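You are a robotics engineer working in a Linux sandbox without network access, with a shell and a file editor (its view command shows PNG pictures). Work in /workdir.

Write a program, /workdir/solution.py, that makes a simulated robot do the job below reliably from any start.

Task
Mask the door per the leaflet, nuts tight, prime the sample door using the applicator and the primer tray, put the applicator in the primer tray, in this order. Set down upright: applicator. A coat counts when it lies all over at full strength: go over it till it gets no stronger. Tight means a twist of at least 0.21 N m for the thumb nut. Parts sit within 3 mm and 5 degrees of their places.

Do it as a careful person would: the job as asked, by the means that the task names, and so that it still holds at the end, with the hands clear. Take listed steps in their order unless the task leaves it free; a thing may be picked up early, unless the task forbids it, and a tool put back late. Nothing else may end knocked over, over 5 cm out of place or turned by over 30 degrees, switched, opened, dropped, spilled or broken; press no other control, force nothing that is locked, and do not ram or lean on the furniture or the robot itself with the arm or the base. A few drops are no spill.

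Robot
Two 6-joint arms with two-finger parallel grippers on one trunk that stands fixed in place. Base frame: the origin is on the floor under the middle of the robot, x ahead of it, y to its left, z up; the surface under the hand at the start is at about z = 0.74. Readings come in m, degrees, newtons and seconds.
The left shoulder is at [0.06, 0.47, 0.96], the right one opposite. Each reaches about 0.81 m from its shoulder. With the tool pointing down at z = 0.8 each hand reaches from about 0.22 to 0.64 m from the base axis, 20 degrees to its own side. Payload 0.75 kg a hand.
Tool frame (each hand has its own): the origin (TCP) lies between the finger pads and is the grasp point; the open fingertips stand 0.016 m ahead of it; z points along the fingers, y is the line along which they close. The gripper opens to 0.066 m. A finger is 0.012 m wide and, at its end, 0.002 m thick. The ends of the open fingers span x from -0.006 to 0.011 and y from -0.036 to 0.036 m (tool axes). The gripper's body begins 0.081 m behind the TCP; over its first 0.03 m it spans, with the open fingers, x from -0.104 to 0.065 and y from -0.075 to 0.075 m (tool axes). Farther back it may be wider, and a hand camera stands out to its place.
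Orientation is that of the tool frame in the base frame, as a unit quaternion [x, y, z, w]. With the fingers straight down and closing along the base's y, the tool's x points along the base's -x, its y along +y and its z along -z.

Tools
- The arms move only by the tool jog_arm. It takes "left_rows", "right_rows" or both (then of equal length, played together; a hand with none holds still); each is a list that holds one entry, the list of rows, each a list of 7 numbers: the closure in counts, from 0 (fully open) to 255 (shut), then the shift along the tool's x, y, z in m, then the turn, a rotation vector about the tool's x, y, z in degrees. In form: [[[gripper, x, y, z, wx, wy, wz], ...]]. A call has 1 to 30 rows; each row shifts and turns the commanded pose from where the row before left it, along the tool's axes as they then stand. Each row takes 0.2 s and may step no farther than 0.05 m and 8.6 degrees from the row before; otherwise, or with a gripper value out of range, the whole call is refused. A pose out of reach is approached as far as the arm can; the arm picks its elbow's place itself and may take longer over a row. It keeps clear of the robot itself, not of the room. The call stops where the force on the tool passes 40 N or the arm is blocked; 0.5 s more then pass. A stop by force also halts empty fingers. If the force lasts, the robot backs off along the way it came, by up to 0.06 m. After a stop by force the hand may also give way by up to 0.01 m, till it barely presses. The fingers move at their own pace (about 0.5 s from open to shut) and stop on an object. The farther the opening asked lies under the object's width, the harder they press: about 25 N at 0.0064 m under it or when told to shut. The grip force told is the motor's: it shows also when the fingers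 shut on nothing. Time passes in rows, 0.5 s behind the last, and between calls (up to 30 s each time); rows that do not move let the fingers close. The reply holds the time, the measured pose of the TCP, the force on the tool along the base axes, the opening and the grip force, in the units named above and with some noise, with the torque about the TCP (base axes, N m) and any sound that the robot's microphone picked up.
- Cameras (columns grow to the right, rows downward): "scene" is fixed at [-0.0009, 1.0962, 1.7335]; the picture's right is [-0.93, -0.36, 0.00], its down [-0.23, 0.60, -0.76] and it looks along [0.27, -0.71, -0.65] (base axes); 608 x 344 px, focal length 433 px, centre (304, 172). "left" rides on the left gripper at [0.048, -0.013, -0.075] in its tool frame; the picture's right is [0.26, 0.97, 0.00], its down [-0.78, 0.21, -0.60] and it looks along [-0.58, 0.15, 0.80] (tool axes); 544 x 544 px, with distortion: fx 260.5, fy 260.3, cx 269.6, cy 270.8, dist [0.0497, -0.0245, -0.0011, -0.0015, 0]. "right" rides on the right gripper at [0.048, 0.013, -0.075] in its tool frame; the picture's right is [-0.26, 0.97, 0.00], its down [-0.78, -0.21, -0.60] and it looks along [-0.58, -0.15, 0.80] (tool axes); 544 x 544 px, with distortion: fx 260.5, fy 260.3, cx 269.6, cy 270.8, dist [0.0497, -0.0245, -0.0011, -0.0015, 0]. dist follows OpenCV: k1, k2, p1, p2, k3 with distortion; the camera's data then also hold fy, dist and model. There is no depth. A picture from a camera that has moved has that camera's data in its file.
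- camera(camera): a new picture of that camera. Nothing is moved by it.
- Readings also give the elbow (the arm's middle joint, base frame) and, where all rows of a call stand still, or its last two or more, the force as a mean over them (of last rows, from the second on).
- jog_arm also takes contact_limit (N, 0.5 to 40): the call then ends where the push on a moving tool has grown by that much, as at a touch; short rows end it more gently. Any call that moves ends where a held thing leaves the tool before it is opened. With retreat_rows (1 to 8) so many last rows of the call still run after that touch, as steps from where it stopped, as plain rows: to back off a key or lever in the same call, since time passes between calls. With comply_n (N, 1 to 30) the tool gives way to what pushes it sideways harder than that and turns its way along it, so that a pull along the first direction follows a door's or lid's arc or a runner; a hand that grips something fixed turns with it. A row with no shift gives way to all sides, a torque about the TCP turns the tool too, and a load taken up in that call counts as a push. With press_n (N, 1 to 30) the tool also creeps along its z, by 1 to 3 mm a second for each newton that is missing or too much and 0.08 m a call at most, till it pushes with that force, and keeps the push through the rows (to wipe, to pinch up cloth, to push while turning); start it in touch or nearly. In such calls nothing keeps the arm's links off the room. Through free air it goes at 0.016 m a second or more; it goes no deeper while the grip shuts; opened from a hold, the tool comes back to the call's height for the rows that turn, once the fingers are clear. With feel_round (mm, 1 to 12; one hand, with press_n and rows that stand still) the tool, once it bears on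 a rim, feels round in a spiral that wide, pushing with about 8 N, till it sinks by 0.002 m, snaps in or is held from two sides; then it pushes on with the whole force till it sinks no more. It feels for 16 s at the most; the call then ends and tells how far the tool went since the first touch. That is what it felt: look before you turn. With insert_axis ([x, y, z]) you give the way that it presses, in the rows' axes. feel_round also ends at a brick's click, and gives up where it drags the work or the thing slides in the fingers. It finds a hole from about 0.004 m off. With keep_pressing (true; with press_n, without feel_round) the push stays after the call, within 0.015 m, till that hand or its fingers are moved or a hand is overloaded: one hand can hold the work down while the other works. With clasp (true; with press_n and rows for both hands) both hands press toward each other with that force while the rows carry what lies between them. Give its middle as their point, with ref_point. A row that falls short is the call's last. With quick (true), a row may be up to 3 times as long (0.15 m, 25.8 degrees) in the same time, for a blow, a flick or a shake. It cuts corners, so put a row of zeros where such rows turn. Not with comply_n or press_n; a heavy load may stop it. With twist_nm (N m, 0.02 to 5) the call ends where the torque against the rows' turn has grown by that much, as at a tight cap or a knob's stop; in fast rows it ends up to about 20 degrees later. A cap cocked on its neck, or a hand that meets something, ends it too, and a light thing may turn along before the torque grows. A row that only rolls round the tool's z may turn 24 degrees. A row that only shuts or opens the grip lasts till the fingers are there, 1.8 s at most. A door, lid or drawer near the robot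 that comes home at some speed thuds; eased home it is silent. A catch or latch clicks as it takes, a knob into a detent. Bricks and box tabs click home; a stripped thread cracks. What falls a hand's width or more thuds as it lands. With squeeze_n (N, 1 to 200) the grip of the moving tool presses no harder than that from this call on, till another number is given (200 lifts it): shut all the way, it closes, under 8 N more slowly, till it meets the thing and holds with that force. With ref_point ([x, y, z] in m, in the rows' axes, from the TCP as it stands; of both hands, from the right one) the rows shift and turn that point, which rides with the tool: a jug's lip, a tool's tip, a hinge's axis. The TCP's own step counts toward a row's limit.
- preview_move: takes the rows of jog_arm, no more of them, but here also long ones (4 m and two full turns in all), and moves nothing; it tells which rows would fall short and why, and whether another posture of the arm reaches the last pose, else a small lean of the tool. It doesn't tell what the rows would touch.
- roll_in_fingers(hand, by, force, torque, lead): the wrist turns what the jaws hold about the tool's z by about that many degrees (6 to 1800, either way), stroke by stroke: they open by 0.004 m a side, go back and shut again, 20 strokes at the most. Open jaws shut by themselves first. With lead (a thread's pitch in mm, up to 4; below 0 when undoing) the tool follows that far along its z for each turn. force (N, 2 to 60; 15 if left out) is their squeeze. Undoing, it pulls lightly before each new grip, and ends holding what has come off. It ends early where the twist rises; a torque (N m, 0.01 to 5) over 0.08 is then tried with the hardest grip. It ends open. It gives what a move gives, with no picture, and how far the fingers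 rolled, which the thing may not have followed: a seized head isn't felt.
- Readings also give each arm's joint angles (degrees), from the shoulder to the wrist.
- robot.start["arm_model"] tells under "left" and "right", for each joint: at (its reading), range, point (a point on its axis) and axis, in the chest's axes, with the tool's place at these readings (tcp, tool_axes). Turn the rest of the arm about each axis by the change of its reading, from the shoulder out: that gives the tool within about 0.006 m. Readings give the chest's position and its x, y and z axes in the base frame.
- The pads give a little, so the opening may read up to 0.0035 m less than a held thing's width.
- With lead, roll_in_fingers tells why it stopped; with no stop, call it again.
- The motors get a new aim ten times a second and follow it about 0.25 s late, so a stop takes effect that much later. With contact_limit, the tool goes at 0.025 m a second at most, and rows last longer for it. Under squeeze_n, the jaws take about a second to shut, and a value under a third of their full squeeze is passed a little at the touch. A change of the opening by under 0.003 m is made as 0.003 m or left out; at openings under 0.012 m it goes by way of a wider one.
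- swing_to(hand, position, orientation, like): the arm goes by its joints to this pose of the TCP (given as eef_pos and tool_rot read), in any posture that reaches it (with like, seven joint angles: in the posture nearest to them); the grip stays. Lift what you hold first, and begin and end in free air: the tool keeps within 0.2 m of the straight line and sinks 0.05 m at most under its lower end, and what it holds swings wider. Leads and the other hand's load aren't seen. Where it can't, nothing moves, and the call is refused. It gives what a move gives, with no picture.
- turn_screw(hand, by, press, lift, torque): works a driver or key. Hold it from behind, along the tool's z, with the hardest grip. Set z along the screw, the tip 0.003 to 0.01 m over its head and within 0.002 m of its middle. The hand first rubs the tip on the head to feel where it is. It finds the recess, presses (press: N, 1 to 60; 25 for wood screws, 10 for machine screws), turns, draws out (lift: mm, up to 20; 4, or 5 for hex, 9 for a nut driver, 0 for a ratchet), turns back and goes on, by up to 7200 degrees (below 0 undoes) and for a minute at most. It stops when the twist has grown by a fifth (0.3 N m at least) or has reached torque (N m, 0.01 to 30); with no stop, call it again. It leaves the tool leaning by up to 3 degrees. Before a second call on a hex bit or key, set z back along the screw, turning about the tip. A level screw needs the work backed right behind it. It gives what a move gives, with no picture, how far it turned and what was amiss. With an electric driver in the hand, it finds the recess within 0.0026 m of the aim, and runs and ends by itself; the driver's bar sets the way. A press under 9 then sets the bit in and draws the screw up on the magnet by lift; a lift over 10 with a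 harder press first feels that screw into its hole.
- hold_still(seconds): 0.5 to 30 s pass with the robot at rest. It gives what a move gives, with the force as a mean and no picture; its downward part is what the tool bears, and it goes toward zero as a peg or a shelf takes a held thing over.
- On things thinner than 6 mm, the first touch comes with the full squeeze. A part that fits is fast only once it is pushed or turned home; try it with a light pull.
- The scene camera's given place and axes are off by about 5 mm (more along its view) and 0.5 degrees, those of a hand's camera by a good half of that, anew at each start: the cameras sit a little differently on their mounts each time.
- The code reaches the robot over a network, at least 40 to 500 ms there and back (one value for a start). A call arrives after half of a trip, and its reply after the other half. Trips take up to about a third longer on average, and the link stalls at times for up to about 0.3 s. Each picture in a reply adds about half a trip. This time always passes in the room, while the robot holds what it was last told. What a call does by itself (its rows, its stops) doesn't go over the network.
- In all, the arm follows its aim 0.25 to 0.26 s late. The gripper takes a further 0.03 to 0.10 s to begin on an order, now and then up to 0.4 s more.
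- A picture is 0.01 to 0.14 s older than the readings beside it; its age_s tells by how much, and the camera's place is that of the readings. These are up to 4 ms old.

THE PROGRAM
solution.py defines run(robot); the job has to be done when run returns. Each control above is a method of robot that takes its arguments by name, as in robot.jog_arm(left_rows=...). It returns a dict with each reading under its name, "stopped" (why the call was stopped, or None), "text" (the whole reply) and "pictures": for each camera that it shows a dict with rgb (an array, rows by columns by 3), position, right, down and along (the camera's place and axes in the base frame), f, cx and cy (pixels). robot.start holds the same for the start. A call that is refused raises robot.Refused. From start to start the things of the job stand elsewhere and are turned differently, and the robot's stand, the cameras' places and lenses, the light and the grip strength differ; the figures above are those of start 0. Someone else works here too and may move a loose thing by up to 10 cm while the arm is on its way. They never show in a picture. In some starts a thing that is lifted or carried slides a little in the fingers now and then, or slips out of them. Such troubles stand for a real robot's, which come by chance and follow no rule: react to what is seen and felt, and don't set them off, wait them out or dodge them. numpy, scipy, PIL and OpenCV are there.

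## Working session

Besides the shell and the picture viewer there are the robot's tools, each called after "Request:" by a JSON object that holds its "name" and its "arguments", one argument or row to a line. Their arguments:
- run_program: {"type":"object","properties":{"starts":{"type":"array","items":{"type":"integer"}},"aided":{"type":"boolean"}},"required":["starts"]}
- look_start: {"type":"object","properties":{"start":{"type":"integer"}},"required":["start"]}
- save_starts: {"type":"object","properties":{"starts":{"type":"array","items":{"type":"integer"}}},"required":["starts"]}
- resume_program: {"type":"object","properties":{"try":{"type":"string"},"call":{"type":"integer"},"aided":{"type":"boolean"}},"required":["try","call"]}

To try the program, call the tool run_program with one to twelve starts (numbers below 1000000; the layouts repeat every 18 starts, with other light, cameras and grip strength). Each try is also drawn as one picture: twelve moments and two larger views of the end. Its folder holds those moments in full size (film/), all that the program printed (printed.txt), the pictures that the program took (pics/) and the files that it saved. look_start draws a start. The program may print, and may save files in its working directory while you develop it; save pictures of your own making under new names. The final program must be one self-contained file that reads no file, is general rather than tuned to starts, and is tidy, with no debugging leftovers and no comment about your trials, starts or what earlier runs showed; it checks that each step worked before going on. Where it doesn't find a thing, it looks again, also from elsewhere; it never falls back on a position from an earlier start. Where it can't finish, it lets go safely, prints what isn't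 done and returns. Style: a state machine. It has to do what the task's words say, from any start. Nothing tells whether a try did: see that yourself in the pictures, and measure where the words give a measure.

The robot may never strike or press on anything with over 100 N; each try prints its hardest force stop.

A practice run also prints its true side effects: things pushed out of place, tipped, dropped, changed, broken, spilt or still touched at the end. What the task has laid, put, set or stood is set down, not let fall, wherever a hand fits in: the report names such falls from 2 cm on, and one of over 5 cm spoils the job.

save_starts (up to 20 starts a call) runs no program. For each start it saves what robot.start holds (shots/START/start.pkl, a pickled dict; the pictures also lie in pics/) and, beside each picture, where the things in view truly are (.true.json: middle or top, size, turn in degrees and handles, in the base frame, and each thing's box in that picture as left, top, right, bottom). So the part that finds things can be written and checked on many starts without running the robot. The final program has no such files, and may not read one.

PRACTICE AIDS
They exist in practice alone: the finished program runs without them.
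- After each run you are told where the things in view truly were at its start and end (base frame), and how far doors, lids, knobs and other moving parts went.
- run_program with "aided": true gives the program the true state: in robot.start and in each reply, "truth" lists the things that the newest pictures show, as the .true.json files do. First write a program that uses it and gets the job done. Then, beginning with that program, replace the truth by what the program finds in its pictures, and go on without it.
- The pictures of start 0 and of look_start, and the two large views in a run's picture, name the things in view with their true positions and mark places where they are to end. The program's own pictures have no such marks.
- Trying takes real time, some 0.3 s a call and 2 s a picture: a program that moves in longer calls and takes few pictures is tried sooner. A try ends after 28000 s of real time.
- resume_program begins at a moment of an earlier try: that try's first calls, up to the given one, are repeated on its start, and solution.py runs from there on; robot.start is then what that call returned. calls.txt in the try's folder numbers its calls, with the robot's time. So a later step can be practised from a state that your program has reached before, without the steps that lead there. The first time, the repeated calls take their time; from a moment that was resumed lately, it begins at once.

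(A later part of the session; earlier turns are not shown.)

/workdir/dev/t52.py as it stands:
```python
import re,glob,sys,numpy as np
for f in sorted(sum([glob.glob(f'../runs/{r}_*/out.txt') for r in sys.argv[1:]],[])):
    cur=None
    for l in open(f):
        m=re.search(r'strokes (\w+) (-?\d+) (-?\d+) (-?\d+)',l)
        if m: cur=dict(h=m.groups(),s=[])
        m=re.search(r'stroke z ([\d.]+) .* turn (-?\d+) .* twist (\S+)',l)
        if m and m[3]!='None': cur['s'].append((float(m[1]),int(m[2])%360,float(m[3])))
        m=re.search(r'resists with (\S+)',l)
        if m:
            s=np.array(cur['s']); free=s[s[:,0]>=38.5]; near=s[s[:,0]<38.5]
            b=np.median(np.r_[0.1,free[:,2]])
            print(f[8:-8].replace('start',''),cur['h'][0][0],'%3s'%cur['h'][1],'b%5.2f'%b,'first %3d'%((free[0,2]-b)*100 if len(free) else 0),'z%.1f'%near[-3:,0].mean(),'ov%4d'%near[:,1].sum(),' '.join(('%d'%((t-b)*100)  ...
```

View /workdir/view/a.png

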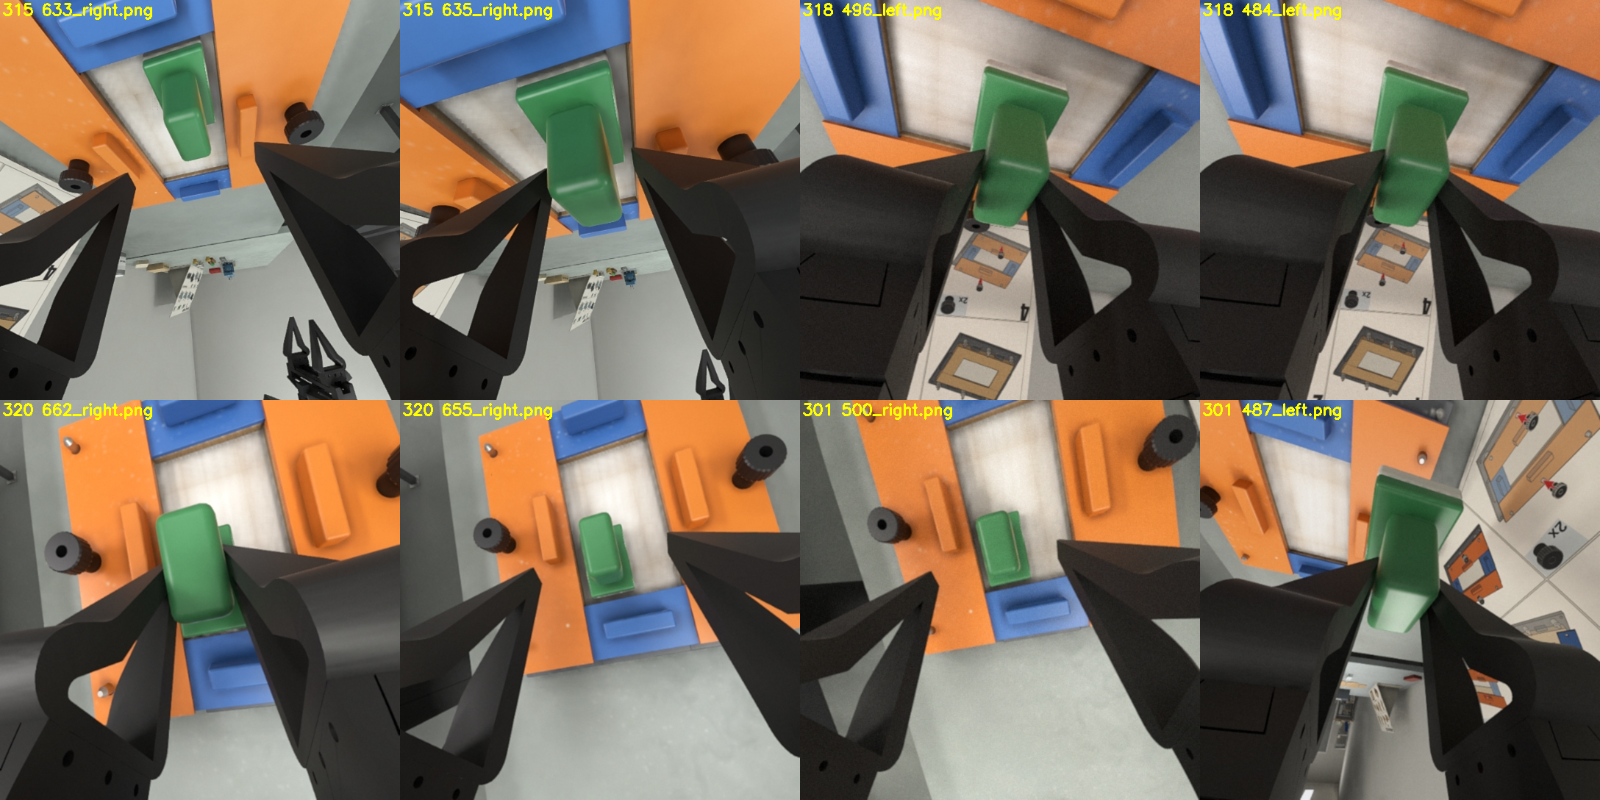

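```bash
cd /workdir/dev; python3 t52.py 051 053 054 | cut -c1-170; diff <(sed -n '/^def stroke(/,/^# ---.* priming/p' ../runs/054_start242/solution.py) <(sed -n '/^def stroke(/,/^# ---.* priming/p' ../solution.py) && echo same
```

```text
051_1014 r  42 b-0.05 first -18 z36.8 ov 732 (2) (-12) (-6) -11 -14 -6 17 0 36 15 11 30 -1 12 21
051_1014 l   0 b 0.08 first  -3 z36.7 ov 662 (1) (-2) 0 -4 10 8 35 8 38 26
051_1025 l  42 b-0.07 first -22 z36.5 ov 849 (-6) (-26) (-5) (-26) (2) -1 -13 -14 -19 3 -3 32 20 2 35 1 44
051_1025 l   0 b 0.10 first   0 z36.7 ov 756 (-1) (0) -4 (-9) -7 -8 -7 -6 26 33 54
051_1036 l  28 b-0.04 first   0 z36.7 ov 548 (4) (0) (-8) -13 -3 1 29 32 27
051_1036 l   0 b 0.10 first  -5 z36.3 ov 578 (-1) -4 -4 -4 -13 -11 27 31 3 25
051_1039 l  35 b 0.01 first -16 z36.8 ov 671 (-4) (-18) -16 -18 -7 22 4 8 0 10 21 2 7 24
051_1039 l   0 b 0.04 first  -1 z36.2 ov 656 (-5) -2 1 -2 -3 0 7 -6 43 13 24 7 24
051_1056 l  14 b-0.02 first  -3 z37.2 ov 452 (-1) -1 (-6) (12) 34 24 37
051_1056 l   0 b 0.10 first  -5 z37.0 ov 939 (-8) -1 (-11) 3 17 16 16 -2 26 10 15 21 4 18 20 10 26
051_1067 l   0 b 0.06 first   0 z36.6 ov 564 (-5) -5 -3 2 -1 -2 -4 37 31 41
051_1067 l   0 b 0.08 first   1 z36.3 ov 668 (-6) -8 -10 -8 -11 -4 0 -7 17 14 23 32 40
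051_1072 l  28 b 0.01 first -16 z36.5 ov 590 (-17) (1) -20 -14 -19 -15 -13 35 31 -2 43
051_1072 l   0 b 0.04 first   7 z36.1 ov 575 (5) 1 -6 -6 -2 -3 -1 1 52 23 28
051_1095 l   7 b 0.05 first  -6 z36.9 ov 660 (-3) (-2) 5 6 20 33 15 23 1 18 31
051_1095 l   0 b 0.06 first  -6 z37.1 ov 636 (5) (-5) 0 (-5) (33) 33 40
051_1102 l  14 b 0.02 first  -6 z36.4 ov 705 (1) (-3) (-7) -6 2 -10 3 17 20 32 45 29
051_1102 l   0 b 0.10 first  -2 z36.2 ov 766 (-8) -1 (0) 3 -1 -1 -7 10 22 25 30
051_1107 l  35 b 0.09 first -27 z36.4 ov2142 (8) (-14) -19 -31 -23 -19 -22 7 35 -8 9 14 7 5 -1 4 25 -5 10 0 2 16 0 8 0 -2
051_1107 l   0 b 0.09 first   0 z36.2 ov 615 (-9) -2 (-4) 0 -7 2 5 42 53 18 22
051_1153 l   0 b 0.10 first  -4 z36.1 ov 670 (-4) -3 -6 -9 -1 1 -4 32 17 20 34 17 43
051_1153 l   0 b 0.04 first   6 z37.1 ov 555 (0) (5) (45) 26 37
051_139 l  35 b-0.05 first -12 z37.3 ov 611 (-3) (-6) -15 29 18 24 0 11 14 15 29
051_139 l   0 b 0.07 first   1 z36.8 ov 565 (3) (-9) 1 0 1 22 62 24
053_162 r  42 b-0.08 first -11 z36.8 ov 611 -13 -12 -5 -14 0 -13 -3 7 -3 0 3 19 26 43 25
053_162 r   0 b 0.08 first   3 z36.4 ov 577 (-5) (-4) 0 -1 -3 0 24 58 36
053_163 l   0 b 0.08 first  -5 z36.1 ov 831 (-1) (0) -3 -5 -4 -2 -8 1 -3 0 15 7 26 38 20
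053_163 l   0 b 0.10 first -14 z36.2 ov 612 (2) (-9) 2 -7 -11 -1 3 49 27 31
053_164 l   0 b 0.08 first   0 z35.8 ov 694 (-1) 3 2 4 7 0 4 10 14 29 32 10 50
053_164 l   0 b 0.11 first   3 z36.1 ov 891 (0) (1) 4 3 0 -6 0 0 -3 2 7 2 58 41 16 28
053_165 l  42 b-0.13 first -15 z36.8 ov 497 (15) (-18) (-12) (-12) -5 20 29 27 48
053_165 l   0 b 0.09 first  -1 z36.9 ov 474 (-4) -4 0 16 42 19 35 7 53
053_166 l  14 b 0.03 first   0 z36.4 ov 544 (0) -12 -8 -5 -13 -6 -4 46 30 11 48
053_166 l   0 b 0.10 first  -7 z36.9 ov 849 (1) (-7) (-2) 3 -3 -2 -13 20 40 17 46 24
053_167 l   0 b 0.07 first   0 z36.3 ov 729 (-1) (0) -2 (0) -3 1 -1 -1 26 22 45
053_167 l   0 b 0.06 first   2 z36.3 ov 771 (3) -2 (-1) -6 2 -2 30 20 27 17 18 18 20 26
053_168 r  42 b-0.06 first -15 z36.9 ov 664 (0) (-13) (-10) (-18) -12 3 18 27 11 17 34 16 27
053_168 l   0 b 0.09 first -10 z35.8 ov 653 (0) -5 -9 -3 -6 0 -3 31 27 19 12 46
053_170 l  42 b-0.22 first   0 z37.3 ov 405 4 10 5 5 10 0 19 27 30 44
053_170 l   0 b 0.09 first  -1 z37.0 ov 880 (-2) (-3) 2 (-4) 1 13 1 17 17 19 24 1 19 32 12 26
053_171 l  35 b-0.01 first -11 z36.8 ov 681 (-2) (-17) (-10) -13 -11 -8 24 3 23 14 0 24
053_171 l   0 b 0.09 first  -2 z36.5 ov 632 (-7) 3 (-1) -11 18 9 24 22 21
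053_173 l  42 b-0.21 first  -2 z37.2 ov 421 0 -4 -2 0 0 4 0 31 23 38
053_173 l   0 b 0.08 first   0 z37.0 ov 371 (-1) 16 29 41 34
053_177 l   7 b 0.03 first  -3 z36.4 ov 671 (7) (-7) 0 -7 0 0 1 1 10 28 46 19 34
053_177 l   0 b 0.04 first   0 z36.7 ov 580 (8) 6 6 -8 -4 0 33 38 20 45
053_179 l  42 b-0.19 first  16 z36.5 ov 572 (10) (0) (15) 0 3 1 -15 12 1 38 22 39
053_179 l   0 b 0.07 first   4 z36.1 ov 745 (3) 5 (3) 2 -3 1 2 (5) 1 22 47 30
same
```

```bash
cd /workdir; md5sum solution.py runs/055_start300/solution.py runs/056_start323/solution.py; grep -v "resists" runs/05[56]_*/printed.txt | cut -c1-150; grep -h resists runs/05[56]_*/printed.txt | awk '{print $(NF-2)}' | sort -n | uniq -c | tr '\n' ';'; echo; pgrep -fa "p4.py" | grep -v pgrep
```

```text
f70dc728eced9c6c2fba2dd0edb7864a  solution.py
f70dc728eced9c6c2fba2dd0edb7864a  runs/055_start300/solution.py
f70dc728eced9c6c2fba2dd0edb7864a  runs/056_start323/solution.py
runs/055_start300/printed.txt:mount: the end shield is not where it was
runs/055_start304/printed.txt:mount: the end shield is not where it was
runs/055_start304/printed.txt:mount: the right arm was stopped: stopped in row 6 (right hand): the held thing left the tool; the commanded pose is now
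runs/055_start304/printed.txt:mount: the left arm was stopped: stopped in row 10 (left hand): the held thing left the tool; the commanded pose is now 
runs/055_start304/printed.txt:mount: the left arm was stopped: stopped in row 15 (left hand): the held thing left the tool; the commanded pose is now 
runs/055_start306/printed.txt:mount: the left arm was stopped: stopped in row 10 (left hand): the held thing left the tool; the commanded pose is now 
runs/055_start309/printed.txt:mount: the side shield is not where it was
runs/055_start310/printed.txt:mount: the right arm was stopped: stopped in row 8 (right hand): the held thing left the tool; the commanded pose is now
runs/056_start315/printed.txt:mount: the fingers have missed the end shield
runs/056_start315/printed.txt:mount: the left arm was stopped: stopped in row 6 (left hand): the held thing left the tool; the commanded pose is now t
runs/056_start315/printed.txt:mount: the left arm was stopped: stopped in row 8 (left hand): the held thing left the tool; the commanded pose is now t
runs/056_start319/printed.txt:mount: the right arm was stopped: stopped in row 9 (right hand): the held thing left the tool; the commanded pose is now
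runs/056_start320/printed.txt:stow: the applicator has met something on its way down
      5 0.21;      9 0.22;      3 0.23;      7 0.24;      1 0.25;      1 0.26;      4 0.27;      1 0.28;      5 0.29;      1 0.30;      1 0.31;      1 0.32;      4 0.33;      2 0.34;      1 0.37;      1 0.40;      1 0.49;
```

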